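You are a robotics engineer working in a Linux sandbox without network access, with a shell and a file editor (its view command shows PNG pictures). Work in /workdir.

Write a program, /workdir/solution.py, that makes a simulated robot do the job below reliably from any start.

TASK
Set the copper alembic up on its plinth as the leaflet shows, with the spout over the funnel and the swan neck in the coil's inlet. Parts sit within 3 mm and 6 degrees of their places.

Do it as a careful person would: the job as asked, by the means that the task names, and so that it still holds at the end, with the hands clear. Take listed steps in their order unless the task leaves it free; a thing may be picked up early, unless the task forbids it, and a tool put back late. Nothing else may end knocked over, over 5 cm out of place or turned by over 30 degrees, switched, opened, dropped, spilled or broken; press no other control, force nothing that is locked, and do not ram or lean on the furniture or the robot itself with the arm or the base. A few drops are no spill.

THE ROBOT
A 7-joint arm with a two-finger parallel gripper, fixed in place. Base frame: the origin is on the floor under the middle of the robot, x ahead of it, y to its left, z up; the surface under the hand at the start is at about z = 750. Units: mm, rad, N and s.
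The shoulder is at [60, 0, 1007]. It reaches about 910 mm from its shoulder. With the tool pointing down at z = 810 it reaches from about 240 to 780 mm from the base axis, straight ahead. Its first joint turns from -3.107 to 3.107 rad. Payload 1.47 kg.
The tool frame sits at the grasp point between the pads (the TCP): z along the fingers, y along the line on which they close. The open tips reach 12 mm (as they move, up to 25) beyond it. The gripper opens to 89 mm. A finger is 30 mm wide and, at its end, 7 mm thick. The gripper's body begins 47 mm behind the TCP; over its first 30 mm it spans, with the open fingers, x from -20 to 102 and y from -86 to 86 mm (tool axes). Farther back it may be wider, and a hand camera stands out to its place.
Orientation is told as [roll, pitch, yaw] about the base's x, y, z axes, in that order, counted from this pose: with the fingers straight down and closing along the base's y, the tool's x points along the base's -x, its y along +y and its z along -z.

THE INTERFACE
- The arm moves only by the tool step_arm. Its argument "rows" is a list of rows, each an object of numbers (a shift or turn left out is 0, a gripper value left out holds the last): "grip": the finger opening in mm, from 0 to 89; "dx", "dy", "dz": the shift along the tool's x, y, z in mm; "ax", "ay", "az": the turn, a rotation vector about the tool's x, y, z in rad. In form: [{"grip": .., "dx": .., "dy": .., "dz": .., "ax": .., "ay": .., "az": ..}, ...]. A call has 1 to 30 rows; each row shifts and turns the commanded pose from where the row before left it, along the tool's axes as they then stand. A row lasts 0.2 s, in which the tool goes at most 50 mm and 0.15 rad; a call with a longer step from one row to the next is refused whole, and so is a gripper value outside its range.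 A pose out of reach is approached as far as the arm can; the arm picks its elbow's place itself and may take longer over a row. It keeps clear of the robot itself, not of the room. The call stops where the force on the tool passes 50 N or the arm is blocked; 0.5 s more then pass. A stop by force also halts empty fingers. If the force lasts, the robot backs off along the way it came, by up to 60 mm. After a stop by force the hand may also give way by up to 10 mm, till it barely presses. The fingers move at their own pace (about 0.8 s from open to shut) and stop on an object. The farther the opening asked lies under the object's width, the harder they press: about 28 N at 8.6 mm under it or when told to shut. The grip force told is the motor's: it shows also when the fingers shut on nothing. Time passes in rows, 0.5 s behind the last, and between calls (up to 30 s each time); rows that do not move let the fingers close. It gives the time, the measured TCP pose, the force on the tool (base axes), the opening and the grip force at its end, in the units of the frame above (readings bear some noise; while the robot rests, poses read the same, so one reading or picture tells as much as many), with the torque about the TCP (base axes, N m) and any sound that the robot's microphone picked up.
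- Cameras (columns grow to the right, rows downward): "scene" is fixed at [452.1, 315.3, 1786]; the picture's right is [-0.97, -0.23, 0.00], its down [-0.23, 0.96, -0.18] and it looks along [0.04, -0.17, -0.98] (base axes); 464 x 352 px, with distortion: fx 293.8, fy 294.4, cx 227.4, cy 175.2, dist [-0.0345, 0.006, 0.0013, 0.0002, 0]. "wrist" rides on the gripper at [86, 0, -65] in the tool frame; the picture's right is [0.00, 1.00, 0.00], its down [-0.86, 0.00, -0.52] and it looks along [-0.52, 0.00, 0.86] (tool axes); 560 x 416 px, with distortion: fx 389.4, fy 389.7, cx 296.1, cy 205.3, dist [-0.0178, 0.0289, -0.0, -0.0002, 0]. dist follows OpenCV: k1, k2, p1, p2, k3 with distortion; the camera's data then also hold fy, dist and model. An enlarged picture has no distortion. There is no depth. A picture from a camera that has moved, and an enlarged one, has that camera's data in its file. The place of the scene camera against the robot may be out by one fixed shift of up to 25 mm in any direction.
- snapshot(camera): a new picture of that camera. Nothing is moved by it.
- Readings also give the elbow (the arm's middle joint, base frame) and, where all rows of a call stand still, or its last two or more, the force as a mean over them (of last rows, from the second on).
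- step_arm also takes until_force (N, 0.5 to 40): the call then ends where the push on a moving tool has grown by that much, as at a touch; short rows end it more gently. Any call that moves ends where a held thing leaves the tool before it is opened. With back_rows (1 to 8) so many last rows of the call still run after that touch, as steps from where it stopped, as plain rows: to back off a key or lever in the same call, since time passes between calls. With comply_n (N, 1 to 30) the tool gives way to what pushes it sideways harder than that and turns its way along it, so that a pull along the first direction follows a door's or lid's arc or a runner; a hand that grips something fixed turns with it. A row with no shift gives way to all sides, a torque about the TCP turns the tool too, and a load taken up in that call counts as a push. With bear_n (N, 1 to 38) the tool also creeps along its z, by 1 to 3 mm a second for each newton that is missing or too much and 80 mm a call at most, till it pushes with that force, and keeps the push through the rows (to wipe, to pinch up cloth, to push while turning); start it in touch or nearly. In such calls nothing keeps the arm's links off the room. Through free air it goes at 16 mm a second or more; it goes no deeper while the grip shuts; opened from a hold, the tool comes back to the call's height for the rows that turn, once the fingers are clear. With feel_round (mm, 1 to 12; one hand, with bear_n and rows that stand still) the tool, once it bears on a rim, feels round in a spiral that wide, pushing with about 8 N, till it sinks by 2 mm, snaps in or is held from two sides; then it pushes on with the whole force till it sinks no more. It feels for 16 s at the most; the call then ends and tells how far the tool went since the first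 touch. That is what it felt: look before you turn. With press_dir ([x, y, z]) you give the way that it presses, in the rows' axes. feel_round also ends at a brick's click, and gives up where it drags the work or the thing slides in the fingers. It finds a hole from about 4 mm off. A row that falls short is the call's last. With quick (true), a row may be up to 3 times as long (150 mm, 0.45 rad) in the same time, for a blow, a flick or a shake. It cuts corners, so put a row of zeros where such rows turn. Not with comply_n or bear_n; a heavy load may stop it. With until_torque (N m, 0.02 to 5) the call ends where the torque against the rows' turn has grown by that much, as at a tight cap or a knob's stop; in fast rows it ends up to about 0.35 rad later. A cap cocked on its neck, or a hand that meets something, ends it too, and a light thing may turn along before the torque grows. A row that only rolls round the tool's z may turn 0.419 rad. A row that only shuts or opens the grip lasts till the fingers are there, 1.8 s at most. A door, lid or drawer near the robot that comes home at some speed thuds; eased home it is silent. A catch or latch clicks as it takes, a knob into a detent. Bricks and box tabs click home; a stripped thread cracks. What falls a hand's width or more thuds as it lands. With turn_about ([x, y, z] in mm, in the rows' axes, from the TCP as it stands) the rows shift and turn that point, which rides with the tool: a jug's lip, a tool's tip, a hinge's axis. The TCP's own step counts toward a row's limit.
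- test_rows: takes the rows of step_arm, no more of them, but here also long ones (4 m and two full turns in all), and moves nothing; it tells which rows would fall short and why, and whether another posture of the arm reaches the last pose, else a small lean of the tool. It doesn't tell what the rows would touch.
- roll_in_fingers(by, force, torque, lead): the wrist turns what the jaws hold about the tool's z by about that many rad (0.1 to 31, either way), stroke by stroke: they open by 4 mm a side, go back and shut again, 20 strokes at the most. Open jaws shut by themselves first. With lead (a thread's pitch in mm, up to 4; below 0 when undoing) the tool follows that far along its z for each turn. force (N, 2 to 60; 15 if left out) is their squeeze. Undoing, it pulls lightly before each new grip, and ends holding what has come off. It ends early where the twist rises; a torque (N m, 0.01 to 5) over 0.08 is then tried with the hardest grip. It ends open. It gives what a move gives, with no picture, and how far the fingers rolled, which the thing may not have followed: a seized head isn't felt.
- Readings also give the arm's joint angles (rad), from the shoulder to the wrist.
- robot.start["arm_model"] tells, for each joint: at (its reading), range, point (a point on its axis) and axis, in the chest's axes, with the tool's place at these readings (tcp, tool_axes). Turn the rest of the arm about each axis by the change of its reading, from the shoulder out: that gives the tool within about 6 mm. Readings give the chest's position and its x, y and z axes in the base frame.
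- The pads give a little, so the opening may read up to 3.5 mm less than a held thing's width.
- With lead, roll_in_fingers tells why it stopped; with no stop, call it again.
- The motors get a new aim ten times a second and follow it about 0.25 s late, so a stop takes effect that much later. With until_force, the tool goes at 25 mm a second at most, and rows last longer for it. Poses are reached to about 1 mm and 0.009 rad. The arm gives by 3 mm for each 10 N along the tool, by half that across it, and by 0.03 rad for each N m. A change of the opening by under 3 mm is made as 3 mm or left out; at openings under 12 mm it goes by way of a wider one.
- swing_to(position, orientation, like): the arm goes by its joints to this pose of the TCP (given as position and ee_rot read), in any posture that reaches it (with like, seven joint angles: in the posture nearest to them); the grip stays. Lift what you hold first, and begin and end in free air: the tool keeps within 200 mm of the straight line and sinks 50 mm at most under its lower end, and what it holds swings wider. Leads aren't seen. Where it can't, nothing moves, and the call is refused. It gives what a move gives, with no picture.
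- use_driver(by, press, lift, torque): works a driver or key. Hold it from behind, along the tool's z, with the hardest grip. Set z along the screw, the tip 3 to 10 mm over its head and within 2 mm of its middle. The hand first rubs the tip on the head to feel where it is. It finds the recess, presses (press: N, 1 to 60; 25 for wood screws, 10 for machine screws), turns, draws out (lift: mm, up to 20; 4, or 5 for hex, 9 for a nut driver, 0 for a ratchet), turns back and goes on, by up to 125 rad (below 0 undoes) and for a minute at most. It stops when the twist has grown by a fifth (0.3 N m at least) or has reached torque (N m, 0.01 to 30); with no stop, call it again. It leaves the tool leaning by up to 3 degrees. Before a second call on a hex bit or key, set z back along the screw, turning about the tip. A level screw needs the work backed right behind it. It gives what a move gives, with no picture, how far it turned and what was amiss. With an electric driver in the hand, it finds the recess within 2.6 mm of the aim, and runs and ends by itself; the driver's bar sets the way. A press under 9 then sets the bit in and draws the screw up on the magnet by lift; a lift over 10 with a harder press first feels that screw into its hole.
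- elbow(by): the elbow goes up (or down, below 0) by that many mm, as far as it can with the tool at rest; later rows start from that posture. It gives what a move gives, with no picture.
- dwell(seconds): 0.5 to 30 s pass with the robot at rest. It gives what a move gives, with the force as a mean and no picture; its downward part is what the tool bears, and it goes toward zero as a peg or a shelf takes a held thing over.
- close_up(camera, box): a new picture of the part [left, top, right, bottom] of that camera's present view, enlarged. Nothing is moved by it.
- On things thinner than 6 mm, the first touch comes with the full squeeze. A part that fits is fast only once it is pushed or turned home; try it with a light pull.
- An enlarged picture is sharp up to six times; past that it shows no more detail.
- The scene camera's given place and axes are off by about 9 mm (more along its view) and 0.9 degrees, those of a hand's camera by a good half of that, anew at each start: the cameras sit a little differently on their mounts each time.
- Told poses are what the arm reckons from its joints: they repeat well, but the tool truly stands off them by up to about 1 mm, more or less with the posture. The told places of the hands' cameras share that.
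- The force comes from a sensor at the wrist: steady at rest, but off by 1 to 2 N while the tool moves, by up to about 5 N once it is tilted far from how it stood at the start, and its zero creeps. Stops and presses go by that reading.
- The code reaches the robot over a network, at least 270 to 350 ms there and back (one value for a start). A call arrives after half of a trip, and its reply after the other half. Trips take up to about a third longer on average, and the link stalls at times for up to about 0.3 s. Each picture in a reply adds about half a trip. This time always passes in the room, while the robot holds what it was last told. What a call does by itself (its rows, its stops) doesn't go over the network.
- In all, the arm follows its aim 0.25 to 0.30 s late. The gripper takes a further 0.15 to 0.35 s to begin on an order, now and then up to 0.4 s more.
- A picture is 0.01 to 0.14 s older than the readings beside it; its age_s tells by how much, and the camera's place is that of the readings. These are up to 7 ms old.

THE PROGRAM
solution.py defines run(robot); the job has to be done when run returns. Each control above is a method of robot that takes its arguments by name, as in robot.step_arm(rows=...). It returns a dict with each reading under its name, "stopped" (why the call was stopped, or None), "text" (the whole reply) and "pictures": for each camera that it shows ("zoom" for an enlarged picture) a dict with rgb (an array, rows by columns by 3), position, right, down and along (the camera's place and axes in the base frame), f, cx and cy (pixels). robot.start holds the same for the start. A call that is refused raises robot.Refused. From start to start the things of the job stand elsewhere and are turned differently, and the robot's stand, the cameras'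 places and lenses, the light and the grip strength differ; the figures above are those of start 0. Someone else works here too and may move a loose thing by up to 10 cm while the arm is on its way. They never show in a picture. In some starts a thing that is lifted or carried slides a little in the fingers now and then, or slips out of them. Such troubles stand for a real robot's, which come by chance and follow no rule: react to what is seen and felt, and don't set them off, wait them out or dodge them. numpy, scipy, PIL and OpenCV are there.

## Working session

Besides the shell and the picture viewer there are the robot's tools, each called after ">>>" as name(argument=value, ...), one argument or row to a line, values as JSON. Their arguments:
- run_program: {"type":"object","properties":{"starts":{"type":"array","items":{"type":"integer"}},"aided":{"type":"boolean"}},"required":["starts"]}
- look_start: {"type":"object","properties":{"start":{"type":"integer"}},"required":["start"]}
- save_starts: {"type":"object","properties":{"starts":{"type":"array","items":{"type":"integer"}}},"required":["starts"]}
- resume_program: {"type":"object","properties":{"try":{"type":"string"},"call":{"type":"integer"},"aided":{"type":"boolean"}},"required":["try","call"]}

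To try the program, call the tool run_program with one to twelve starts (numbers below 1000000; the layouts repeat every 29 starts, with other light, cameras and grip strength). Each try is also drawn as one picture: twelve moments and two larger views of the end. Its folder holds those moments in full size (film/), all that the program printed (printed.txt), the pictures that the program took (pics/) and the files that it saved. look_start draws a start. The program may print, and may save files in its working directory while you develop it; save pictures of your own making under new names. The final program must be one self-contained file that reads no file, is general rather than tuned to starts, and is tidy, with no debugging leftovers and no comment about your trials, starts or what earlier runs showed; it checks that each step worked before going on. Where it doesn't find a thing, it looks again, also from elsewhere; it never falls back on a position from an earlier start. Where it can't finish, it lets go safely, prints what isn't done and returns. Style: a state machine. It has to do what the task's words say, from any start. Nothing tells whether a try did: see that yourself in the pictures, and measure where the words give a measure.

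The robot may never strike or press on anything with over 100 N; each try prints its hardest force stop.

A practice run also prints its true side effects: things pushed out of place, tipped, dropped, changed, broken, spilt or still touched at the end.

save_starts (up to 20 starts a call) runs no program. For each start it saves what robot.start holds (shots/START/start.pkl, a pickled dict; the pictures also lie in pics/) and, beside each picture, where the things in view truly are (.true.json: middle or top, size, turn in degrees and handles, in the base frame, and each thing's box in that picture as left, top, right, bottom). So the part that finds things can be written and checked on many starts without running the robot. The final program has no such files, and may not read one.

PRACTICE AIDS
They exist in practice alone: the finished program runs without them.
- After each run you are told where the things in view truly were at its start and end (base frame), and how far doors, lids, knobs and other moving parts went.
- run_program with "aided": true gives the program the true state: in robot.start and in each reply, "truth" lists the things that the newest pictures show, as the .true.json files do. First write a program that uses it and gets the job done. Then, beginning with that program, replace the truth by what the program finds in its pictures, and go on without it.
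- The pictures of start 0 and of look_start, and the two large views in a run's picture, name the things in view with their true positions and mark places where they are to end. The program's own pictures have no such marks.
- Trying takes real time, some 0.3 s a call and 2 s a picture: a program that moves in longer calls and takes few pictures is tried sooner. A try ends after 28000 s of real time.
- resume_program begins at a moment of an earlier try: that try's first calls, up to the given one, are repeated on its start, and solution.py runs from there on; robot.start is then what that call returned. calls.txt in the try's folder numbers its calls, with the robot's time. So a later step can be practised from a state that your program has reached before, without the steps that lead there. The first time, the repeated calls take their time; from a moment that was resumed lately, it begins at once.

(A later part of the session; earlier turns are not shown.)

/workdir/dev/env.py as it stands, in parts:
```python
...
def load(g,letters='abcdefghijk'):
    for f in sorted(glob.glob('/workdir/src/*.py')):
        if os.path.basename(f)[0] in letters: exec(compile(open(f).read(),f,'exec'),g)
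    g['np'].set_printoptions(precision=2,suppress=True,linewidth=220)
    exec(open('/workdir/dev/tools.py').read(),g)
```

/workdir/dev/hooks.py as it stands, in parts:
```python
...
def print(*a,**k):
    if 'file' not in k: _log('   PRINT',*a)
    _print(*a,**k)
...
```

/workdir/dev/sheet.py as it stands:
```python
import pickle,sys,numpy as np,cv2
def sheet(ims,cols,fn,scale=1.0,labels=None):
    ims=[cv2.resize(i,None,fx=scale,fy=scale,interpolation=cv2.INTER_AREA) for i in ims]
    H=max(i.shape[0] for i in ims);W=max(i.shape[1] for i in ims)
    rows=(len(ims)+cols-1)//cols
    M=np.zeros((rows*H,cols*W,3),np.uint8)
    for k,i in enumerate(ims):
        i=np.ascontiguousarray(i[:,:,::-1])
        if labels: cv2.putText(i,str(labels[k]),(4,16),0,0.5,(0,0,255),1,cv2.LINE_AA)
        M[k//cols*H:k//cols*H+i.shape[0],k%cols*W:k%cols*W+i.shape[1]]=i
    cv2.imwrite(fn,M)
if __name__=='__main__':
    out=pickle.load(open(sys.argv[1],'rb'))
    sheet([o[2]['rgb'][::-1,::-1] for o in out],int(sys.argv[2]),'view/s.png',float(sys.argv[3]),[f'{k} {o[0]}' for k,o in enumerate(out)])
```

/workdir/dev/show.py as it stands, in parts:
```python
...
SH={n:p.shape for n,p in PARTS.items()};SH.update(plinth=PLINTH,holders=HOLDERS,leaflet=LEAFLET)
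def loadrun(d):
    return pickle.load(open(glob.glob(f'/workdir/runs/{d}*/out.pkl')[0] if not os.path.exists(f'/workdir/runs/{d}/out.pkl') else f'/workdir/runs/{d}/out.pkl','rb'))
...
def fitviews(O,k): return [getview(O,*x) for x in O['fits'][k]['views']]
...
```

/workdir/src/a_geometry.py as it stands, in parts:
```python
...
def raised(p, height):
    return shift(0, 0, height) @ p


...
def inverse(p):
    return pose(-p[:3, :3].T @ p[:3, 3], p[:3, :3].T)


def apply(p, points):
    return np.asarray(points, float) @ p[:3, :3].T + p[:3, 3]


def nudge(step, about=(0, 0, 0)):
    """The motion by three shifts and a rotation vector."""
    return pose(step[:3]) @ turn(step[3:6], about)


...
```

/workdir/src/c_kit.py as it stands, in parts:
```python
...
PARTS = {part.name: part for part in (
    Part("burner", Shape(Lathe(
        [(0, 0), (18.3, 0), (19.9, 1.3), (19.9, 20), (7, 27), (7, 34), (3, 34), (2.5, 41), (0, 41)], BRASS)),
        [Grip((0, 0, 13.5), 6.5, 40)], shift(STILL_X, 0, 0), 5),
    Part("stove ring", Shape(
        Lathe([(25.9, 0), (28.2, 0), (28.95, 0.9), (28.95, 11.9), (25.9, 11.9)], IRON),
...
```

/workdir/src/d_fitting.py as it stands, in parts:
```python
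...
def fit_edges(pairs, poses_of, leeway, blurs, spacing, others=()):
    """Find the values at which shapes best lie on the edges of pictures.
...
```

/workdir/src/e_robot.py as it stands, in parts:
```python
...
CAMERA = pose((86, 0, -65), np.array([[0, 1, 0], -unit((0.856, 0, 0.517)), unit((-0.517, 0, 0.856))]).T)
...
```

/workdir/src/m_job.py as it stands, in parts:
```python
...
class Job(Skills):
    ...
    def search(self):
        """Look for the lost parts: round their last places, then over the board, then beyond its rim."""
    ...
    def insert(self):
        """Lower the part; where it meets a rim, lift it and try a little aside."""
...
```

```bash
cd /workdir; for r in runs/02[789]_*; do python - $r <<'E'
import sys,re
r=sys.argv[1]; n=None; out={}
for l in open(r+'/log.txt'):
    m=re.search(r'CHECK (.*)',l)
    if m: n=m.group(1).strip()
    m=re.search(r'misfit\[\s*([-\d.e]+)',l)
    if m and float(m.group(1))<10: out[n]=float(m.group(1))
print(r[5:], ' '.join(f"{k[:4]} {v:.1f}" for k,v in out.items()))
E
done
```

```text
027_start1016 burn 0.5 stov 0.5 boil 0.8 colu 0.3 siev 0.2 helm 0.3 pede 0.2 phia 0.2 funn 0.1 buck 0.1 coil 0.7 swan 1.0 ther 1.0
027_start1017 burn 0.4 stov 0.5 boil 0.1 colu 0.5 siev 1.1 helm 0.2 pede 0.7 phia 0.5 funn 0.3 buck 0.9 coil 1.2 swan 0.9 ther 0.4
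027_start1021 burn 0.4 stov 1.0 boil 0.7 colu 0.7 siev 0.4 helm 0.4 pede 0.6 phia 0.6 funn 0.5 buck 0.6 coil 0.4 swan 0.5 ther 0.8
027_start1023 burn 0.8 stov 0.0 boil 0.5 colu 0.4 siev 0.6 helm 0.6 pede 1.2 phia 0.7 funn 0.3 buck 0.9 coil 0.4 swan 0.4
027_start1024 burn 0.6 stov 0.1 boil 1.0 colu 0.2 siev 0.7 helm 0.7 pede 0.3 phia 0.5 funn 0.8 buck 1.3 coil 1.8 swan 1.2 ther 2.3
027_start1027 burn 0.3 stov 0.3 boil 1.2 colu 1.9
027_start1029 burn 0.3 stov 0.1 boil 1.1 colu 0.1 siev 0.5 helm 0.7 pede 0.5 phia 0.5 funn 0.4 buck 0.4 coil 0.4 swan 0.6 ther 0.1
027_start1030 burn 0.7 stov 0.6 boil 0.4 colu 0.3 siev 1.0 helm 0.5 pede 0.4 phia 0.8 funn 0.6 buck 0.5 coil 0.6 swan 1.7 ther 1.0
027_start1033 burn 0.5 stov 0.7 boil 1.4 colu 1.3 siev 0.9 helm 1.3 pede 0.4 phia 0.4 funn 0.8 buck 0.3 coil 0.8 swan 0.9 ther 0.8
027_start1034 burn 0.9 stov 0.4 boil 0.2 colu 0.1 siev 0.8 helm 0.7 pede 0.5 phia 0.5 funn 0.3 buck 1.1 coil 1.0 swan 0.9 ther 1.0
027_start1038 burn 0.6 stov 0.4 boil 0.2 colu 0.9 siev 0.4 helm 0.2 pede 0.6 phia 0.5 funn 0.3 buck 0.9 coil 1.6 swan 0.8 ther 0.5
027_start1040 burn 0.6 stov 0.5 boil 0.7 colu 0.7 siev 0.9 helm 1.5 pede 0.6 phia 0.4 funn 0.6 buck 0.4 coil 1.4 swan 2.2 ther 2.0
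028_start1015 burn 0.3 stov 0.9 boil 1.4 colu 1.0 siev 0.6 helm 0.4 pede 0.5 phia 0.2 funn 0.3 buck 0.4 coil 0.5 swan 0.3 ther 0.7
028_start1018 burn 0.5 stov 0.2 boil 1.4 colu 1.1 siev 0.9 helm 0.6 pede 0.8 phia 0.6 funn 0.3 buck 1.1 coil 1.7 swan 0.8 ther 1.0
028_start1019 burn 0.6 stov 0.5 boil 0.6 colu 0.2 siev 0.0 helm 0.5 pede 1.0 phia 0.9 funn 0.8 buck 0.9 coil 1.6 swan 1.0 ther 0.6
028_start1020 burn 0.9 stov 0.6 boil 1.4 colu 0.9 siev 0.8 helm 1.5 pede 0.6 phia 0.5 funn 0.3 buck 0.3 coil 0.4 swan 1.4 ther 2.3
028_start1022 burn 0.8 stov 0.7 boil 2.1 colu 0.9 siev 0.9 helm 2.5 pede 0.6 phia 0.6 funn 1.0 buck 0.9 coil 0.3 swan 1.8 ther 1.6
028_start1023 burn 0.5 stov 0.4 boil 0.4 colu 0.9 siev 1.1 helm 0.7 pede 0.5 phia 0.8 funn 1.6 buck 0.5 coil 0.9 swan 0.8 ther 1.5
028_start1025 burn 0.4 stov 0.2 boil 0.4 colu 1.3 siev 1.5 helm 1.4 pede 0.8 phia 0.5 funn 0.5 buck 0.3 coil 1.3 swan 0.2 ther 1.0
028_start1026 burn 0.4 stov 1.2 boil 1.1 colu 0.4 siev 0.1 helm 0.5 pede 0.5 phia 0.4 funn 1.2 buck 0.6 coil 0.4 swan 0.6 ther 0.8
028_start1027 burn 0.3 stov 0.3 boil 1.3 colu 1.0 siev 0.8 helm 0.6 pede 0.6 phia 0.7 funn 0.9 buck 0.8 coil 1.3 swan 1.4 ther 0.8
028_start1028 burn 0.4 stov 0.2 boil 0.1 colu 0.3 siev 0.4 helm 0.4 pede 0.5 phia 0.6 funn 0.4 buck 0.7 coil 0.6 swan 0.8 ther 0.6
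028_start1031 burn 0.5 stov 0.4 boil 0.3 colu 0.4 siev 0.5 helm 1.0 pede 0.7 phia 0.3 funn 0.7 buck 0.5 coil 0.5 swan 0.3 ther 1.3
028_start1032 burn 0.5 stov 0.3 boil 0.5 colu 0.7 siev 1.5 helm 0.8 pede 0.6 phia 0.1 funn 0.1 buck 0.8 coil 0.7 swan 0.8 ther 1.1
029_start1035 burn 0.6 stov 0.5 boil 1.4 colu 1.2 siev 0.2 helm 0.6 pede 0.5 phia 0.1 funn 0.2 buck 0.2 coil 0.2 swan 0.5 ther 0.4
029_start1036 burn 0.6 stov 0.8 boil 0.6 colu 0.3 siev 0.7 helm 1.1 pede 0.2 phia 0.3 funn 0.6 buck 0.3 coil 0.9 swan 1.4 ther 1.2
029_start1037 burn 0.6 stov 0.3 boil 1.1 colu 0.7 siev 0.5 helm 0.7 pede 0.5 phia 0.4 funn 0.3 buck 0.1 coil 0.6 swan 0.1 ther 0.1
029_start1039 burn 0.2 stov 0.7 boil 1.1 colu 0.9 siev 1.4 helm 1.7 pede 0.6 phia 0.3 funn 0.9 buck 0.7 coil 0.5 swan 1.6 ther 1.3
029_start1041 burn 0.4 stov 0.7 boil 1.5 colu 0.8 siev 0.6 helm 0.8 pede 0.2 phia 0.5 funn 0.6 buck 0.5 coil 0.8 swan 1.4 ther 1.5
029_start1042 burn 0.9 stov 0.4 boil 1.5 colu 1.2 siev 0.5 helm 1.7 pede 0.8 phia 0.2 funn 0.7 buck 0.7 coil 0.8 swan 1.9 ther 2.0
029_start1043 burn 0.6 stov 0.5 boil 0.8 colu 0.8 siev 0.1 helm 0.6 pede 0.5 phia 0.1 funn 0.2 buck 0.4 coil 0.5 swan 1.2 ther 0.6
029_start1044 burn 0.5 stov 0.7 boil 1.9 colu 2.0 siev 0.6 helm 0.9 pede 0.4 phia 0.1 funn 0.1 buck 1.0 coil 1.0 swan 1.3 ther 2.8
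029_start1045 stov 0.1 boil 1.1 colu 0.3 siev 0.5 helm 0.6 pede 0.4 phia 0.4 funn 0.5 buck 0.6 coil 0.7 swan 0.4 ther 0.7
029_start1046 burn 0.7 stov 0.3 boil 0.5 colu 0.4 siev 0.1 helm 0.2 pede 0.8 phia 0.1 funn 0.7 buck 0.9 coil 1.2 swan 1.9 ther 1.4
029_start1050 burn 0.6 stov 0.3 boil 0.7 colu 0.2 siev 0.7 helm 1.8 pede 0.8 phia 0.8 funn 0.5 buck 0.8 coil 0.6 swan 0.8 ther 1.1
029_start1052 burn 0.8 stov 0.3 boil 1.8 colu 1.9 siev 1.3 helm 1.2 pede 0.6 phia 0.2 funn 0.1 buck 0.9 coil 1.3 swan 1.4 ther 0.6
```

```bash
cd /workdir; cat dev/env.py; cat > dev/t_z.py <<'E'
import sys,pickle,re,glob
sys.path.insert(0,'dev')
import env
env.load(globals(),'abcdefghijk')
np.set_printoptions(precision=2,suppress=True,linewidth=200)
rows={}
for r in sorted(glob.glob('runs/02[789]_*')):
    d=pickle.load(open(r+'/out.pkl','rb'));F=d['fits'];V=d['views']
    L=open(r+'/log.txt').read().split('\n');last=None;p0=None;pl=None;line=[]
    for l in L:
        m=re.search(r'fit(\d+) (\S+)',l)
        if m:
            f=F[int(m.group(1))]
            if f['chain']==['group'] and f['name'][0]=='plinth':
                if p0 is None:p0=f['guess'][0]
                pl=f['place'][0]
            if m.group(2)=='look_at_load':last=f
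        m=re.search(r'RELEASE (.*)',l)
        if m and pl is not None:
            n=m.group(1).strip();told=V[last['views'][0][0]][3]
            w=told@inverse(CAMERA)@last['place']
            a=apply(inverse(p0@PARTS[n].seat),w[:3,3]);b=apply(inverse(pl@PARTS[n].seat),w[:3,3])
            if np.hypot(*b[:2])<10:
                rows.setdefault(n,[]).append((a[2],b[2],np.hypot(*a[:2]),np.hypot(*b[:2])));line.append(f"{n[:4]} {a[2]:.1f}/{b[2]:.1f}")
    print(r[5:],' '.join(line))
for n,v in rows.items():
    v=np.array(v);print(f"{n:12s}",'mean',v.mean(0),'sd',v.std(0),'min',v.min(0)[:2],'max',v.max(0))
E
python dev/t_z.py
```

```text
import sys,glob,pickle,json,os,time
sys.path.insert(0,'/workdir/dev')
from sheet import sheet
def load(g,letters='abcdefghijk'):
    for f in sorted(glob.glob('/workdir/src/*.py')):
        if os.path.basename(f)[0] in letters: exec(compile(open(f).read(),f,'exec'),g)
    g['np'].set_printoptions(precision=2,suppress=True,linewidth=220)
    exec(open('/workdir/dev/tools.py').read(),g)
027_start1016 burn 0.6/0.7 stov 0.3/0.6 boil 0.4/0.6 colu 0.4/0.7 siev 0.4/0.6 helm -0.6/-0.5 pede 0.4/0.6 phia -0.0/0.6 funn 0.5/0.8 buck 0.4/0.1 coil 0.0/1.3 swan 0.8/-0.2 ther -0.2/-0.8
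027_start1017 burn 0.0/0.6 stov -0.4/-0.4 boil -0.5/-0.9 colu -0.2/-0.1 siev 0.0/-0.2 helm 2.2/2.3 pede 0.2/0.1 phia 0.1/0.6 funn -0.2/0.1 buck 0.3/0.2 coil 0.0/0.4 swan -2.0/-3.0 ther -1.1/-1.9
027_start1021 burn -0.0/0.8 stov -0.4/0.1 boil -0.4/0.2 colu -0.5/0.5 siev -0.2/0.9 helm -1.1/-0.7 pede -0.2/0.4 phia -0.1/0.5 funn -0.2/-0.3 buck -0.3/-0.2 coil 0.3/0.7 swan -1.5/-0.4 ther -1.1/-0.2
027_start1023 burn -0.1/1.0 stov -0.4/0.5 boil -0.3/0.5 colu -0.3/0.6 siev -0.2/0.3 helm -1.2/-0.3 pede 0.0/0.6 phia 0.0/0.6 funn 0.2/0.3 buck -0.0/0.4 coil 0.3/0.4 swan -0.7/-0.8
027_start1024 burn -0.0/0.9 stov -0.5/0.2 boil -0.3/-0.3 colu 0.1/0.4 siev -0.2/-0.3 helm -0.9/-1.1 pede 0.2/0.7 phia 0.4/0.6 funn 0.4/0.1 buck 0.6/1.4 coil 0.7/-0.5 swan -2.0/-2.7 ther -0.8/-1.5
027_start1027 burn -0.3/0.5 stov -0.5/0.1 boil -0.6/-0.3 colu -0.6/0.2
027_start1029 burn 0.2/0.6 stov 0.1/-0.3 boil 0.3/0.5 colu 0.2/0.8 siev -0.0/1.3 helm 2.1/2.4 pede 0.1/0.7 phia -0.3/0.6 funn -0.2/0.1 buck -0.1/0.5 coil 0.4/-0.8 swan -3.2/-3.7 ther -0.1/-0.1
027_start1030 burn 0.1/0.7 stov 0.1/0.6 boil -0.6/-0.3 colu 0.0/0.4 siev 0.6/1.1 helm -0.7/-1.1 pede -0.0/0.7 phia -0.1/0.7 funn 0.6/0.5 buck 0.5/-0.3 coil 0.2/-0.2 swan -2.1/-2.9 ther -0.3/-1.6
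027_start1033 burn 0.8/0.9 stov 0.4/0.4 boil 0.4/0.3 colu -0.0/-0.3 siev 0.3/0.1 helm -0.5/-0.3 pede 0.3/0.6 phia 0.5/0.8 funn 0.5/1.1 buck 0.4/0.6 coil 0.7/0.8 swan -0.8/-0.0 ther -0.1/-0.7
027_start1034 burn 0.3/0.6 stov 0.1/0.0 boil -0.1/0.1 colu 0.2/-0.1 siev 0.5/1.6 helm -0.7/0.1 pede 0.2/0.5 phia 0.6/1.0 funn -0.0/0.2 buck 0.4/0.2 coil 0.4/0.9 swan -2.1/-2.2 ther -0.7/-0.8
027_start1038 burn 0.5/0.9 stov 0.2/0.2 boil 0.4/0.6 colu 0.4/0.8 siev 0.5/0.9 helm -0.6/-0.5 pede 0.1/0.5 phia 0.1/0.5 funn 0.3/0.0 buck 0.7/1.0 coil 0.3/0.3 swan -0.5/0.5 ther -0.3/-0.9
027_start1040 burn 0.1/0.7 stov -0.1/-0.1 boil -0.0/0.2 colu 0.2/0.5 siev -0.0/0.8 helm -1.0/-0.8 pede 0.1/0.5 phia -0.2/0.7 funn 0.2/0.3 buck 0.1/0.2 coil 0.1/0.1 swan -1.5/-2.8 ther -0.2/0.1
028_start1015 burn -0.2/0.4 stov -0.3/0.4 boil 0.1/0.5 colu -0.2/0.3 siev -0.3/0.1 helm -1.2/-0.9 pede -0.2/0.7 phia 0.2/1.1 funn -0.0/0.6 buck -0.0/0.3 coil -0.2/0.5 swan -2.9/-2.8 ther -0.8/-0.1
028_start1018 burn -0.4/0.8 stov -0.4/0.4 boil -0.2/0.3 colu -0.4/0.1 siev -0.4/0.9 helm -1.3/-0.9 pede -0.2/0.4 phia -0.3/0.5 funn 0.1/0.1 buck -0.3/0.6 coil 0.1/1.2 swan -1.1/-0.7 ther -1.0/-0.7
028_start1019 burn 0.2/0.8 stov -0.1/-0.0 boil -0.7/-0.7 colu -0.1/0.1 siev -0.1/0.3 helm -2.4/-2.4 pede -0.1/-0.1 phia -0.4/-0.4 funn 1.0/0.7 buck 0.3/0.4 coil 0.3/0.1 swan -1.5/-3.6 ther -0.7/-2.2
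028_start1020 burn -0.3/0.7 stov -0.5/0.3 boil -0.3/0.0 colu -0.1/0.3 siev 0.1/0.6 helm -1.3/-0.9 pede -0.2/0.4 phia -0.2/0.6 funn 0.6/0.6 buck 0.2/0.5 coil 0.1/0.5 swan -2.2/-2.9 ther -1.0/-0.8
028_start1022 burn 0.0/0.3 stov -0.0/0.2 boil -0.3/-0.7 colu 0.1/0.1 siev 0.2/-0.2 helm 1.7/2.0 pede 0.2/0.8 phia 0.3/0.8 funn 0.4/0.6 buck 0.5/0.0 coil 0.8/0.4 swan -2.1/-3.2 ther -0.4/-0.3
028_start1023 burn -0.3/0.9 stov -0.9/0.5 boil -0.5/0.4 colu -0.5/1.0 siev -0.3/0.1 helm -1.3/-0.3 pede -0.4/0.5 phia -0.2/0.7 funn 0.1/0.3 buck -0.1/0.7 coil 0.1/0.4 swan -1.5/-0.8 ther -1.0/0.2
028_start1025 burn 1.0/1.2 stov 0.4/0.5 boil 0.6/1.6 colu 0.3/2.1 siev -0.1/0.7 helm -0.7/1.3 pede 0.5/1.0 phia 0.3/0.6 funn 0.6/0.8 buck 0.5/0.9 coil 0.7/1.3 swan -2.6/-0.3 ther -0.3/1.7
028_start1026 burn 0.1/0.8 stov 0.1/0.4 boil 0.1/0.4 colu 0.1/0.3 siev -0.1/0.2 helm -0.7/-0.8 pede -0.1/0.3 phia -0.2/0.6 funn 0.2/0.5 buck -0.2/0.1 coil 0.6/-0.8 swan -0.1/-0.8 ther -0.7/-0.9
028_start1027 burn -0.2/0.4 stov 0.0/0.1 boil -0.0/-0.2 colu -0.0/0.1 siev 0.4/0.7 helm -1.0/-1.0 pede 0.2/0.5 phia 0.1/0.6 funn 0.6/0.7 buck 0.4/0.3 coil 0.1/0.3 swan -1.0/-0.1 ther -0.4/0.1
028_start1028 burn 0.5/0.6 stov 0.5/-0.0 boil 0.6/0.2 colu 0.3/-0.0 siev 0.6/0.1 helm -0.9/-1.3 pede 0.5/0.7 phia 1.4/1.5 funn 0.7/0.6 buck 0.3/0.1 coil 0.7/-0.0 swan -0.7/-1.0 ther -0.4/0.0
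028_start1031 burn -0.3/0.8 stov -0.1/0.5 boil 0.1/0.9 colu -0.2/0.4 siev -0.4/0.3 helm -0.6/0.1 pede -0.4/0.3 phia -0.5/0.5 funn -0.0/0.5 buck -0.1/0.4 coil 0.2/-0.2 swan -1.8/-1.9 ther -1.0/-0.3
028_start1032 burn 0.0/1.1 stov -0.5/0.3 boil 0.1/0.8 colu -0.3/0.7 siev -0.3/1.2 helm -1.3/-0.4 pede -0.3/0.4 phia -0.5/0.5 funn 0.1/0.3 buck -0.1/0.6 coil -0.0/-1.4 swan -0.9/-1.6 ther -0.7/-0.6
029_start1035 burn 0.1/0.7 stov 0.1/0.0 boil -0.1/-0.1 colu 0.2/0.1 siev 0.6/0.8 helm -0.3/-0.4 pede 0.1/0.7 phia -0.1/0.6 funn 0.4/0.6 buck 0.3/0.3 coil 0.4/0.9 swan -1.6/-1.2 ther -0.7/-0.3
029_start1036 burn -0.3/0.4 stov -0.2/0.3 boil -0.2/0.3 colu -0.4/0.6 siev -0.1/0.7 helm -1.4/1.0 pede -0.3/0.3 phia -0.4/0.3 funn 0.2/0.3 buck -0.1/0.4 coil 0.3/-0.6 swan -1.2/-1.3 ther -1.1/-2.0
029_start1037 burn -0.1/0.9 stov -0.4/-0.3 boil -0.2/0.1 colu -0.1/0.2 siev -0.2/0.5 helm -1.1/-0.6 pede -0.1/0.2 phia -0.3/0.1 funn 0.0/0.2 buck 0.2/0.5 coil 0.2/0.5 swan -0.8/0.2 ther -0.6/0.1
029_start1039 burn 0.1/0.7 stov -0.0/0.6 boil 0.1/0.5 colu 0.0/0.7 siev -0.2/0.5 helm -0.9/-0.2 pede -0.0/0.4 phia 0.1/0.8 funn 0.1/0.2 buck 0.4/0.6 coil 0.0/0.3 swan -0.8/-1.0 ther -0.9/-1.3
029_start1041 burn 0.0/0.9 stov -0.0/0.6 boil 0.0/1.0 colu 0.1/0.1 siev -0.2/0.3 helm -0.9/0.3 pede -0.2/0.4 phia -0.2/0.8 funn -0.2/-0.1 buck -0.1/-0.1 coil 0.5/1.1 swan -2.1/-2.4 ther -0.9/-0.7
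029_start1042 burn -0.2/0.5 stov -0.1/0.5 boil -0.1/0.4 colu 0.0/0.9 siev -0.2/0.9 helm -1.0/-0.4 pede -0.2/0.5 phia -0.6/0.3 funn -0.3/0.4 buck -0.0/0.6 coil 0.3/1.0 swan -1.2/-0.1 ther -0.7/-0.4
029_start1043 burn 0.4/0.4 stov 0.3/0.2 boil 0.5/0.6 colu 0.1/-0.6 siev 0.1/0.2 helm -0.7/-1.1 pede 0.3/0.5 phia 0.2/0.6 funn 0.8/0.5 buck 0.6/-0.5 coil 0.4/-0.4 swan -2.4/-2.4 ther -0.2/-1.2
029_start1044 burn -0.4/0.6 stov -0.5/0.2 boil -0.4/0.2 colu -0.1/0.1 siev 0.1/0.4 helm -1.2/-1.0 pede -0.3/0.4 phia 0.1/1.1 funn 0.2/0.3 buck -0.2/0.2 coil 0.1/0.4 swan -0.8/-0.6 ther -1.3/-1.8
029_start1045 stov 0.3/0.5 boil 0.4/0.5 colu 0.1/0.2 siev 0.2/0.2 helm -1.0/-0.8 pede 0.4/1.1 phia 0.1/0.6 funn 0.3/0.4 buck 0.5/0.6 coil -0.0/0.8 coil 0.4/0.6 swan -0.9/-2.4 ther -0.6/-0.8
029_start1046 burn -0.0/0.8 stov -0.5/0.5 boil -0.9/-0.5 colu -0.6/-0.2 siev -0.6/0.3 helm -1.5/-1.4 pede -0.5/0.1 phia 0.0/0.6 funn -0.3/-0.1 buck 0.0/0.3 coil -0.1/-0.3 coil 1.0/0.6 swan -2.1/-2.6 ther -1.1/-1.9
029_start1050 burn 0.2/1.0 stov -0.1/0.1 boil 0.1/0.3 colu -0.0/0.6 siev -0.2/0.8 helm -0.6/-0.3 pede 0.2/0.4 phia 0.1/0.6 funn -0.0/0.2 buck -0.0/-0.1 coil -0.3/-0.5 swan -1.0/-0.7 ther -0.7/-0.3
029_start1052 burn -0.0/0.5 stov 0.3/0.8 boil 0.3/0.5 colu 0.3/0.3 siev 0.2/-0.1 helm -0.8/-0.9 pede 0.0/0.1 phia 0.2/0.9 funn 0.5/0.7 buck 0.2/0.3 coil 0.4/0.6 swan -0.5/0.2 ther -0.2/-0.1
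burner       mean [0.06 0.71 0.78 0.53] sd [0.33 0.21 0.27 0.28] min [-0.43  0.33] max [1.04 1.2  1.35 1.21]
stove ring   mean [-0.1   0.26  0.63  0.48] sd [0.33 0.27 0.29 0.24] min [-0.93 -0.38] max [0.53 0.75 1.42 1.1 ]
boiler       mean [-0.05  0.24  0.83  0.92] sd [0.38 0.5  0.5  0.48] min [-0.9  -0.88] max [0.63 1.64 2.27 1.8 ]
column       mean [-0.04  0.36  0.81  0.82] sd [0.27 0.45 0.46 0.51] min [-0.62 -0.59] max [0.41 2.05 2.25 2.13]
sieve        mean [0.01 0.5  0.9  0.79] sd [0.32 0.44 0.45 0.41] min [-0.63 -0.28] max [0.63 1.58 2.03 1.66]
helmet       mean [-0.72 -0.35  0.84  0.69] sd [0.92 1.02 0.43 0.39] min [-2.39 -2.41] max [2.2  2.44 1.81 1.46]
pedestal     mean [0.   0.49 0.65 0.53] sd [0.26 0.24 0.28 0.26] min [-0.46 -0.05] max [0.51 1.09 1.14 1.09]
phial        mean [0.   0.63 0.76 0.58] sd [0.36 0.3  0.3  0.37] min [-0.57 -0.36] max [1.35 1.54 1.45 1.5 ]
funnel       mean [0.23 0.38 0.73 0.57] sd [0.33 0.3  0.37 0.38] min [-0.33 -0.25] max [1.02 1.13 1.72 1.56]
bucket       mean [0.17 0.33 0.71 0.67] sd [0.28 0.36 0.32 0.33] min [-0.35 -0.52] max [0.72 1.36 1.64 1.5 ]
coil         mean [0.28 0.29 1.24 1.13] sd [0.29 0.63 0.74 0.66] min [-0.31 -1.38] max [1.04 1.33 3.21 2.96]
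swan neck    mean [-1.42 -1.49  1.24  1.19] sd [0.82 1.22 0.62 0.69] min [-3.17 -3.69] max [0.78 0.46 2.71 2.83]
thermometer  mean [-0.66 -0.68  1.11  1.07] sd [0.34 0.79 0.68 0.65] min [-1.27 -2.23] max [-0.12  1.66  2.8   2.38]
```

```bash
cd /workdir; cat dev/show.py; nproc; cat dev/tools.py | head -60
```

```text
"""python dev/show.py RUNDIR cols scale item...   item: fN (fit N on its last view), fN:k, vN (plain view)"""
import sys; sys.path.insert(0,'/workdir/dev')
from env import *; load(globals(),'abcdefghi')
SH={n:p.shape for n,p in PARTS.items()};SH.update(plinth=PLINTH,holders=HOLDERS,leaflet=LEAFLET)
def loadrun(d):
    return pickle.load(open(glob.glob(f'/workdir/runs/{d}*/out.pkl')[0] if not os.path.exists(f'/workdir/runs/{d}/out.pkl') else f'/workdir/runs/{d}/out.pkl','rb'))
def getview(O,n,p=None,screens=()):
    j,f,c,told=O['views'][n]
    v=mkview(cv2.imdecode(j,1),f,c,told,O['mount'])
    if p is not None: v.pose=p;v.screens=[(SH[s] if isinstance(s,str) else hand(round(s)),q) for s,q in screens]
    return v
def fitviews(O,k): return [getview(O,*x) for x in O['fits'][k]['views']]
def overlay(v,shape,place,others=(),im=None,col=(0,255,0)):
    im=np.ascontiguousarray(v.rgb.copy() if im is None else im)
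    rows=visible_edges(v,shape,place,1.5,others)
    for u,w in zip(v.project(apply(place,rows[:,:3])),rows[:,6]):
        cv2.circle(im,(int(round(u[0]*8)),int(round(u[1]*8))),7,col if w>.6 else (0,160,255),-1,cv2.LINE_AA,3)
    return im
if __name__=='__main__':
    O=loadrun(sys.argv[1]);ims=[];lab=[]
    for it in sys.argv[4:]:
        if it[0]=='v': ims.append(getview(O,int(it[1:])).rgb)
        else:
            k,_,j=it[1:].partition(':');F=O['fits'][int(k)];v=fitviews(O,int(k))[int(j or -1)]
            im=None
            for n,pl in (zip(F['name'],F['place']) if isinstance(F['name'],list) else [(F['name'],F['place'])]):
                im=overlay(v,SH[n],pl,[(SH[s],p) for s,p in F['others'] if s in SH and s!=n],im)
            ims.append(im)
        lab.append(it)
    sheet(ims,int(sys.argv[2]),'view/a.png',float(sys.argv[3]),lab)
2
def draw(view,items,im=None,col=(0,255,0),spacing=1.2):
    im=np.ascontiguousarray(view.rgb.copy() if im is None else im)
    for shape,place in items:
        rows=visible_edges(view,shape,place,spacing)
        for u,w in zip(view.project(apply(place,rows[:,:3])),rows[:,6]):
            cv2.circle(im,(int(round(u[0]*8)),int(round(u[1]*8))),7,col if w>.6 else (0,160,255),-1,cv2.LINE_AA,3)
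    return im
NAMES={'burner':'spirit burner','stove ring':'stove ring','boiler':'copper boiler','column':'copper column','sieve':'petal sieve','helmet':'onion helmet','pedestal':'cooler pedestal','phial':'receiver phial','funnel':'phial funnel','bucket':'cooling bucket','coil':'cooling coil','swan neck':'swan neck pipe','thermometer':'dial thermometer'}
def mkview(rgb,f,centre,told,mount,gap=89):
    v=View(dict(f=f,cx=centre[0],cy=centre[1],rgb=rgb,position=told[:3,3],right=told[:3,0],down=told[:3,1],along=told[:3,2]));v.pose=v.told@mount
    v.screens=[(hand(gap),inverse(CAMERA@mount))]
    return v
def survey_data(start):
    d=sorted(glob.glob(f'/workdir/runs/01[0-2]_start{start}/out.pkl'))[-1]
    log,out=pickle.load(open(d,'rb'))
    if start in (M:=pickle.load(open('/workdir/dev/mounts.pkl','rb'))): out['mount'],out['board'],_=M[start]
    truth={}
    for l in log:
        for t in l[7] or []: truth[t['name']]=t
    views={tag:[mkview(*l[1:5],out['mount']) for l in log if l[0]==tag] for tag in ('top','cal','survey')}
    return views,out['board'],truth,log
STARTS=[116,117,118,119,120,122,123,128,130,131,134,135,141,142,143]
```

```bash
cd /workdir; cat > dev/t_group.py <<'E'
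"""replay group fits with z anchored; compare lateral results for z leeways"""
import sys; sys.path.insert(0,'/workdir/dev')
sys.argv=sys.argv[:1]+sys.argv[1:]
exec(open('/workdir/dev/show.py').read().split("if __name__")[0])
import re
res=[]
for r in sys.argv[1:]:
    O=loadrun(r);F=O['fits'];p0=None;state=None
    for l in open(f'runs/{r}/log.txt'):
        m=re.match(r'\s*[\d.]+ #\d+ ([A-Z_]+) (.*)',l)
        if m: state=m.groups()
        m=re.search(r'fit(\d+) group',l)
        if not m: continue
        k=int(m.group(1));f=F[k]
        if f['name'][0]!='plinth': continue
        if p0 is None: p0=f['guess'][0]
        back=p0@inverse(f['guess'][0]);dz=p0[2,3]-f['guess'][0][2,3]
        things=[(SH[n],raised(p,dz)) for n,p in zip(f['name'],f['guess'])]
        onp={n for n in f['name']}
        others=[(SH[s],raised(p,dz) if s in onp else p) for s,p in f['others'] if s in SH]
        views=fitviews(O,k);about=f['about'];row=[]
        loc=apply(inverse(f['guess'][0]),about)
        for lz in (0.6,0.2,0.001):
            def motion(v): return nudge([*v[:3],0,0,v[3]],about)
            pairs=[(v,s) for v in views for s,_ in things]
            fit=fit_edges(pairs,lambda v:[(w.pose,motion(v)@p) for w in views for _,p in things],(1,1,lz,0.002),(1.5,0.8,0.4),2.0,others)
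            e=apply(motion(fit.values)@things[0][1],loc)-apply(p0,loc)
            row+=[*e,fit.support]
        e=apply(f['place'][0],loc)-apply(p0,loc)
        res.append((r,state,row+[*e,f['support']]))
pickle.dump(res,open(f'/tmp/group_{sys.argv[1]}.pkl','wb'))
E
(timeout 560 python dev/t_group.py 029_start1052 029_start1044 029_start1041 029_start1036 028_start1019 &  timeout 560 python dev/t_group.py 028_start1025 028_start1022 027_start1024 027_start1040 029_start1046; wait) 2>&1 | tail; python - <<'E'
import pickle,glob,numpy as np
np.set_printoptions(precision=2,suppress=True,linewidth=200)
res=[x for f in glob.glob('/tmp/group_*.pkl') for x in pickle.load(open(f,'rb'))]
for r in sorted({x[0] for x in res}):
    a=np.array([x[2] for x in res if x[0]==r]).reshape(-1,4,4)
    print(r,len(a),'lat sd',np.hypot(*a[:,:,:2].std(0).T),'lat rms',np.sqrt((a[:,:,:2]**2).sum(-1).mean(0)),'z rms',np.sqrt((a[:,:,2]**2).mean(0)),'sup',a[:,:,3].mean(0))
E
```

```text
027_start1024 44 lat sd [0.44 0.39 0.38 0.46] lat rms [0.51 0.49 0.47 0.52] z rms [0.53 0.27 0.   0.58] sup [0.54 0.53 0.53 0.56]
027_start1040 44 lat sd [0.52 0.5  0.47 0.49] lat rms [0.65 0.64 0.63 0.62] z rms [0.4  0.2  0.   0.48] sup [0.53 0.53 0.53 0.55]
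028_start1019 46 lat sd [0.43 0.44 0.48 0.38] lat rms [0.53 0.52 0.55 0.51] z rms [0.6  0.24 0.   0.76] sup [0.46 0.46 0.45 0.48]
028_start1022 52 lat sd [0.72 0.67 0.68 0.63] lat rms [0.76 0.74 0.75 0.69] z rms [0.61 0.22 0.   0.6 ] sup [0.53 0.53 0.52 0.55]
028_start1025 45 lat sd [0.71 0.66 0.66 0.71] lat rms [0.94 0.81 0.76 0.94] z rms [1.02 0.45 0.   1.18] sup [0.58 0.56 0.55 0.59]
029_start1036 46 lat sd [0.56 0.54 0.54 0.56] lat rms [0.6  0.58 0.58 0.59] z rms [0.66 0.27 0.   0.77] sup [0.48 0.47 0.47 0.49]
029_start1041 48 lat sd [0.5  0.45 0.43 0.48] lat rms [0.68 0.61 0.55 0.66] z rms [0.54 0.3  0.   0.57] sup [0.54 0.54 0.53 0.56]
029_start1044 49 lat sd [0.8  0.66 0.5  0.81] lat rms [1.06 0.9  0.65 1.07] z rms [0.6  0.32 0.   0.62] sup [0.48 0.48 0.47 0.5 ]
029_start1046 47 lat sd [0.57 0.52 0.55 0.55] lat rms [0.58 0.53 0.57 0.57] z rms [0.51 0.29 0.   0.55] sup [0.53 0.52 0.51 0.54]
029_start1052 73 lat sd [0.87 0.78 0.72 1.06] lat rms [1.14 1.04 0.97 1.33] z rms [0.76 0.3  0.   1.68] sup [0.56 0.56 0.54 0.59]
```

```bash
cd /workdir; cat > dev/t_z2.py <<'E'
import sys,pickle,re,glob
sys.path.insert(0,'dev')
import env
env.load(globals(),'abcdefghijk')
rows={}
for r in sorted(glob.glob('runs/02[789]_*')):
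    d=pickle.load(open(r+'/out.pkl','rb'));F=d['fits'];p0=pl=None
    for l in open(r+'/log.txt'):
        m=re.search(r'fit(\d+) (\S+)',l)
        if not m: continue
        f=F[int(m.group(1))]
        if f['chain']==['group']:
            if f['name'][0]=='plinth':
                if p0 is None:p0=f['guess'][0]
                pl=f['place'][0]
            continue
        if pl is None or m.group(2) not in('<genexpr>','locate','faced','review','check') or f['name'] not in PARTS or f['support']<.3: continue
        p=PARTS[f['name']];mid=apply(f['place'],p.shape.middle)
        a=mid-apply(p0@p.seat,p.shape.middle);b=mid-apply(pl@p.seat,p.shape.middle)
        if np.hypot(*b[:2])<6 and abs(b[2])<8: rows.setdefault((f['name'],m.group(2)),[]).append((a[2],b[2],np.hypot(*a[:2]),np.hypot(*b[:2])))
for n in PARTS:
  for w in ('check','<genexpr>','locate','faced','review'):
    if (n,w) in rows:
        v=np.array(rows[n,w]);print(f"{n:12s}{w:10s}{len(v):3d}",'mean',v.mean(0),'sd',v.std(0)[:2],'min',v.min(0)[:2],'max',v.max(0))
E
python dev/t_z2.py
```

```text
burner      check      35 mean [-0.39  0.2   0.97  0.54] sd [0.35 0.06] min [-1.03  0.03] max [0.43 0.31 1.74 0.94]
burner      <genexpr>  12 mean [0.94 0.99 2.54 2.63] sd [1.5 1.5] min [-2.62 -2.58] max [4.47 4.51 4.91 5.03]
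burner      review     23 mean [0.26 0.2  0.73 0.79] sd [0.38 0.15] min [-0.46  0.  ] max [1.03 0.81 1.92 1.56]
stove ring  check      36 mean [-0.31  0.03  0.71  0.47] sd [0.35 0.19] min [-1.01 -0.25] max [0.42 0.55 1.42 1.2 ]
stove ring  <genexpr>   6 mean [-0.51 -0.37  0.22  0.35] sd [0.19 0.04] min [-0.71 -0.42] max [-0.29 -0.33  0.28  0.53]
stove ring  review     39 mean [0.12 0.04 0.69 0.69] sd [0.5  0.25] min [-1.3  -0.33] max [1.49 0.83 2.14 2.3 ]
boiler      check      36 mean [-0.34 -0.06  0.81  0.92] sd [0.29 0.22] min [-1.   -0.63] max [0.22 0.35 2.42 2.12]
boiler      review     41 mean [-0.23 -0.32  0.81  0.89] sd [0.45 0.38] min [-1.4  -1.14] max [0.8  0.41 2.15 2.35]
column      check      36 mean [-0.48  0.13  0.95  0.75] sd [0.42 0.2 ] min [-1.39 -0.17] max [0.4  0.86 2.84 1.98]
column      <genexpr>   1 mean [0.21 0.78 0.23 0.29] sd [0. 0.] min [0.21 0.78] max [0.21 0.78 0.23 0.29]
column      review     37 mean [0.3  0.29 1.02 1.01] sd [0.49 0.35] min [-0.87 -0.42] max [1.44 1.19 2.88 2.57]
sieve       check      35 mean [-0.42  0.03  1.08  0.69] sd [0.44 0.09] min [-1.37 -0.22] max [0.71 0.24 2.83 1.52]
sieve       <genexpr>  18 mean [-0.14 -0.02  0.87  0.78] sd [0.3  0.26] min [-0.48 -0.44] max [0.64 0.42 2.39 1.57]
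helmet      check      35 mean [-0.57 -0.25  0.94  0.84] sd [0.41 0.13] min [-1.59 -0.55] max [0.2  0.1  1.68 2.5 ]
helmet      <genexpr>   2 mean [-1.24 -0.67  0.54  0.68] sd [0.17 0.05] min [-1.41 -0.72] max [-1.07 -0.62  0.8   0.86]
helmet      review     41 mean [-0.78 -0.87  1.04  1.  ] sd [0.44 0.34] min [-1.77 -1.58] max [0.61 0.03 2.63 2.44]
pedestal    check      35 mean [-0.26  0.18  0.65  0.57] sd [0.24 0.09] min [-0.64 -0.03] max [0.28 0.37 1.18 1.19]
pedestal    review     38 mean [0.37 0.26 0.78 0.95] sd [0.49 0.2 ] min [-1.05 -0.2 ] max [1.88 0.66 2.21 1.78]
phial       check      35 mean [-0.41  0.11  1.02  0.44] sd [0.25 0.11] min [-0.85 -0.15] max [0.16 0.38 1.85 0.9 ]
phial       review     38 mean [0.25 0.15 0.77 0.73] sd [0.52 0.16] min [-1.34 -0.17] max [1.78 0.44 1.67 2.14]
funnel      check      35 mean [-0.08  0.08  0.73  0.53] sd [0.27 0.06] min [-0.75 -0.03] max [0.56 0.19 1.81 1.62]
funnel      review     37 mean [0.27 0.18 0.96 0.86] sd [0.53 0.17] min [-1.35 -0.23] max [1.66 0.55 2.07 1.96]
bucket      check      35 mean [0.05 0.21 0.72 0.64] sd [0.37 0.16] min [-0.8  -0.06] max [1.05 0.61 1.57 1.3 ]
bucket      <genexpr>  35 mean [0.34 0.18 0.79 0.68] sd [0.32 0.37] min [-0.32 -0.58] max [0.87 1.57 1.52 1.23]
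bucket      locate     35 mean [0.33 0.18 0.79 0.68] sd [0.32 0.38] min [-0.32 -0.6 ] max [0.87 1.59 1.52 1.25]
bucket      review     38 mean [0.22 0.12 0.76 0.82] sd [0.45 0.52] min [-0.52 -0.73] max [1.7  1.87 2.05 2.09]
coil        check      37 mean [ 0.01 -0.02  0.95  0.85] sd [0.49 0.11] min [-0.73 -0.33] max [1.22 0.25 2.39 1.79]
coil        <genexpr>  37 mean [-0.32 -0.44  0.91  0.87] sd [0.38 0.36] min [-1.15 -0.94] max [0.49 0.74 1.96 1.94]
coil        locate     37 mean [-0.19 -0.31  1.13  1.12] sd [0.41 0.38] min [-0.91 -1.  ] max [0.6  1.04 2.68 2.58]
coil        review     37 mean [-0.1  -0.21  1.55  1.43] sd [0.6  0.45] min [-1.21 -0.96] max [1.68 1.22 4.06 3.35]
swan neck   check      35 mean [0.07 0.05 1.15 1.02] sd [1.05 0.52] min [-1.56 -1.25] max [2.56 1.29 2.84 2.22]
swan neck   <genexpr>  42 mean [-0.85 -1.09  1.27  1.16] sd [0.78 1.  ] min [-1.85 -3.13] max [2.58 2.07 3.52 3.34]
swan neck   review     34 mean [-1.   -1.03  1.1   1.15] sd [0.39 0.61] min [-1.72 -2.36] max [-0.03  1.33  2.73  2.68]
thermometer check      34 mean [ 0.08 -0.09  1.13  1.08] sd [0.69 0.1 ] min [-1.33 -0.31] max [1.62 0.21 3.33 2.79]
thermometer <genexpr>  34 mean [-0.83 -0.86  1.17  1.07] sd [0.46 0.54] min [-1.66 -1.8 ] max [0.06 0.93 2.96 2.39]
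thermometer faced      68 mean [-0.65 -0.69  1.14  1.06] sd [0.39 0.56] min [-1.46 -1.96] max [0.11 0.99 3.35 2.8 ]
thermometer review     34 mean [-0.78 -0.81  1.19  1.14] sd [0.36 0.58] min [-1.5  -2.11] max [-0.11  0.84  3.06  2.55]
```

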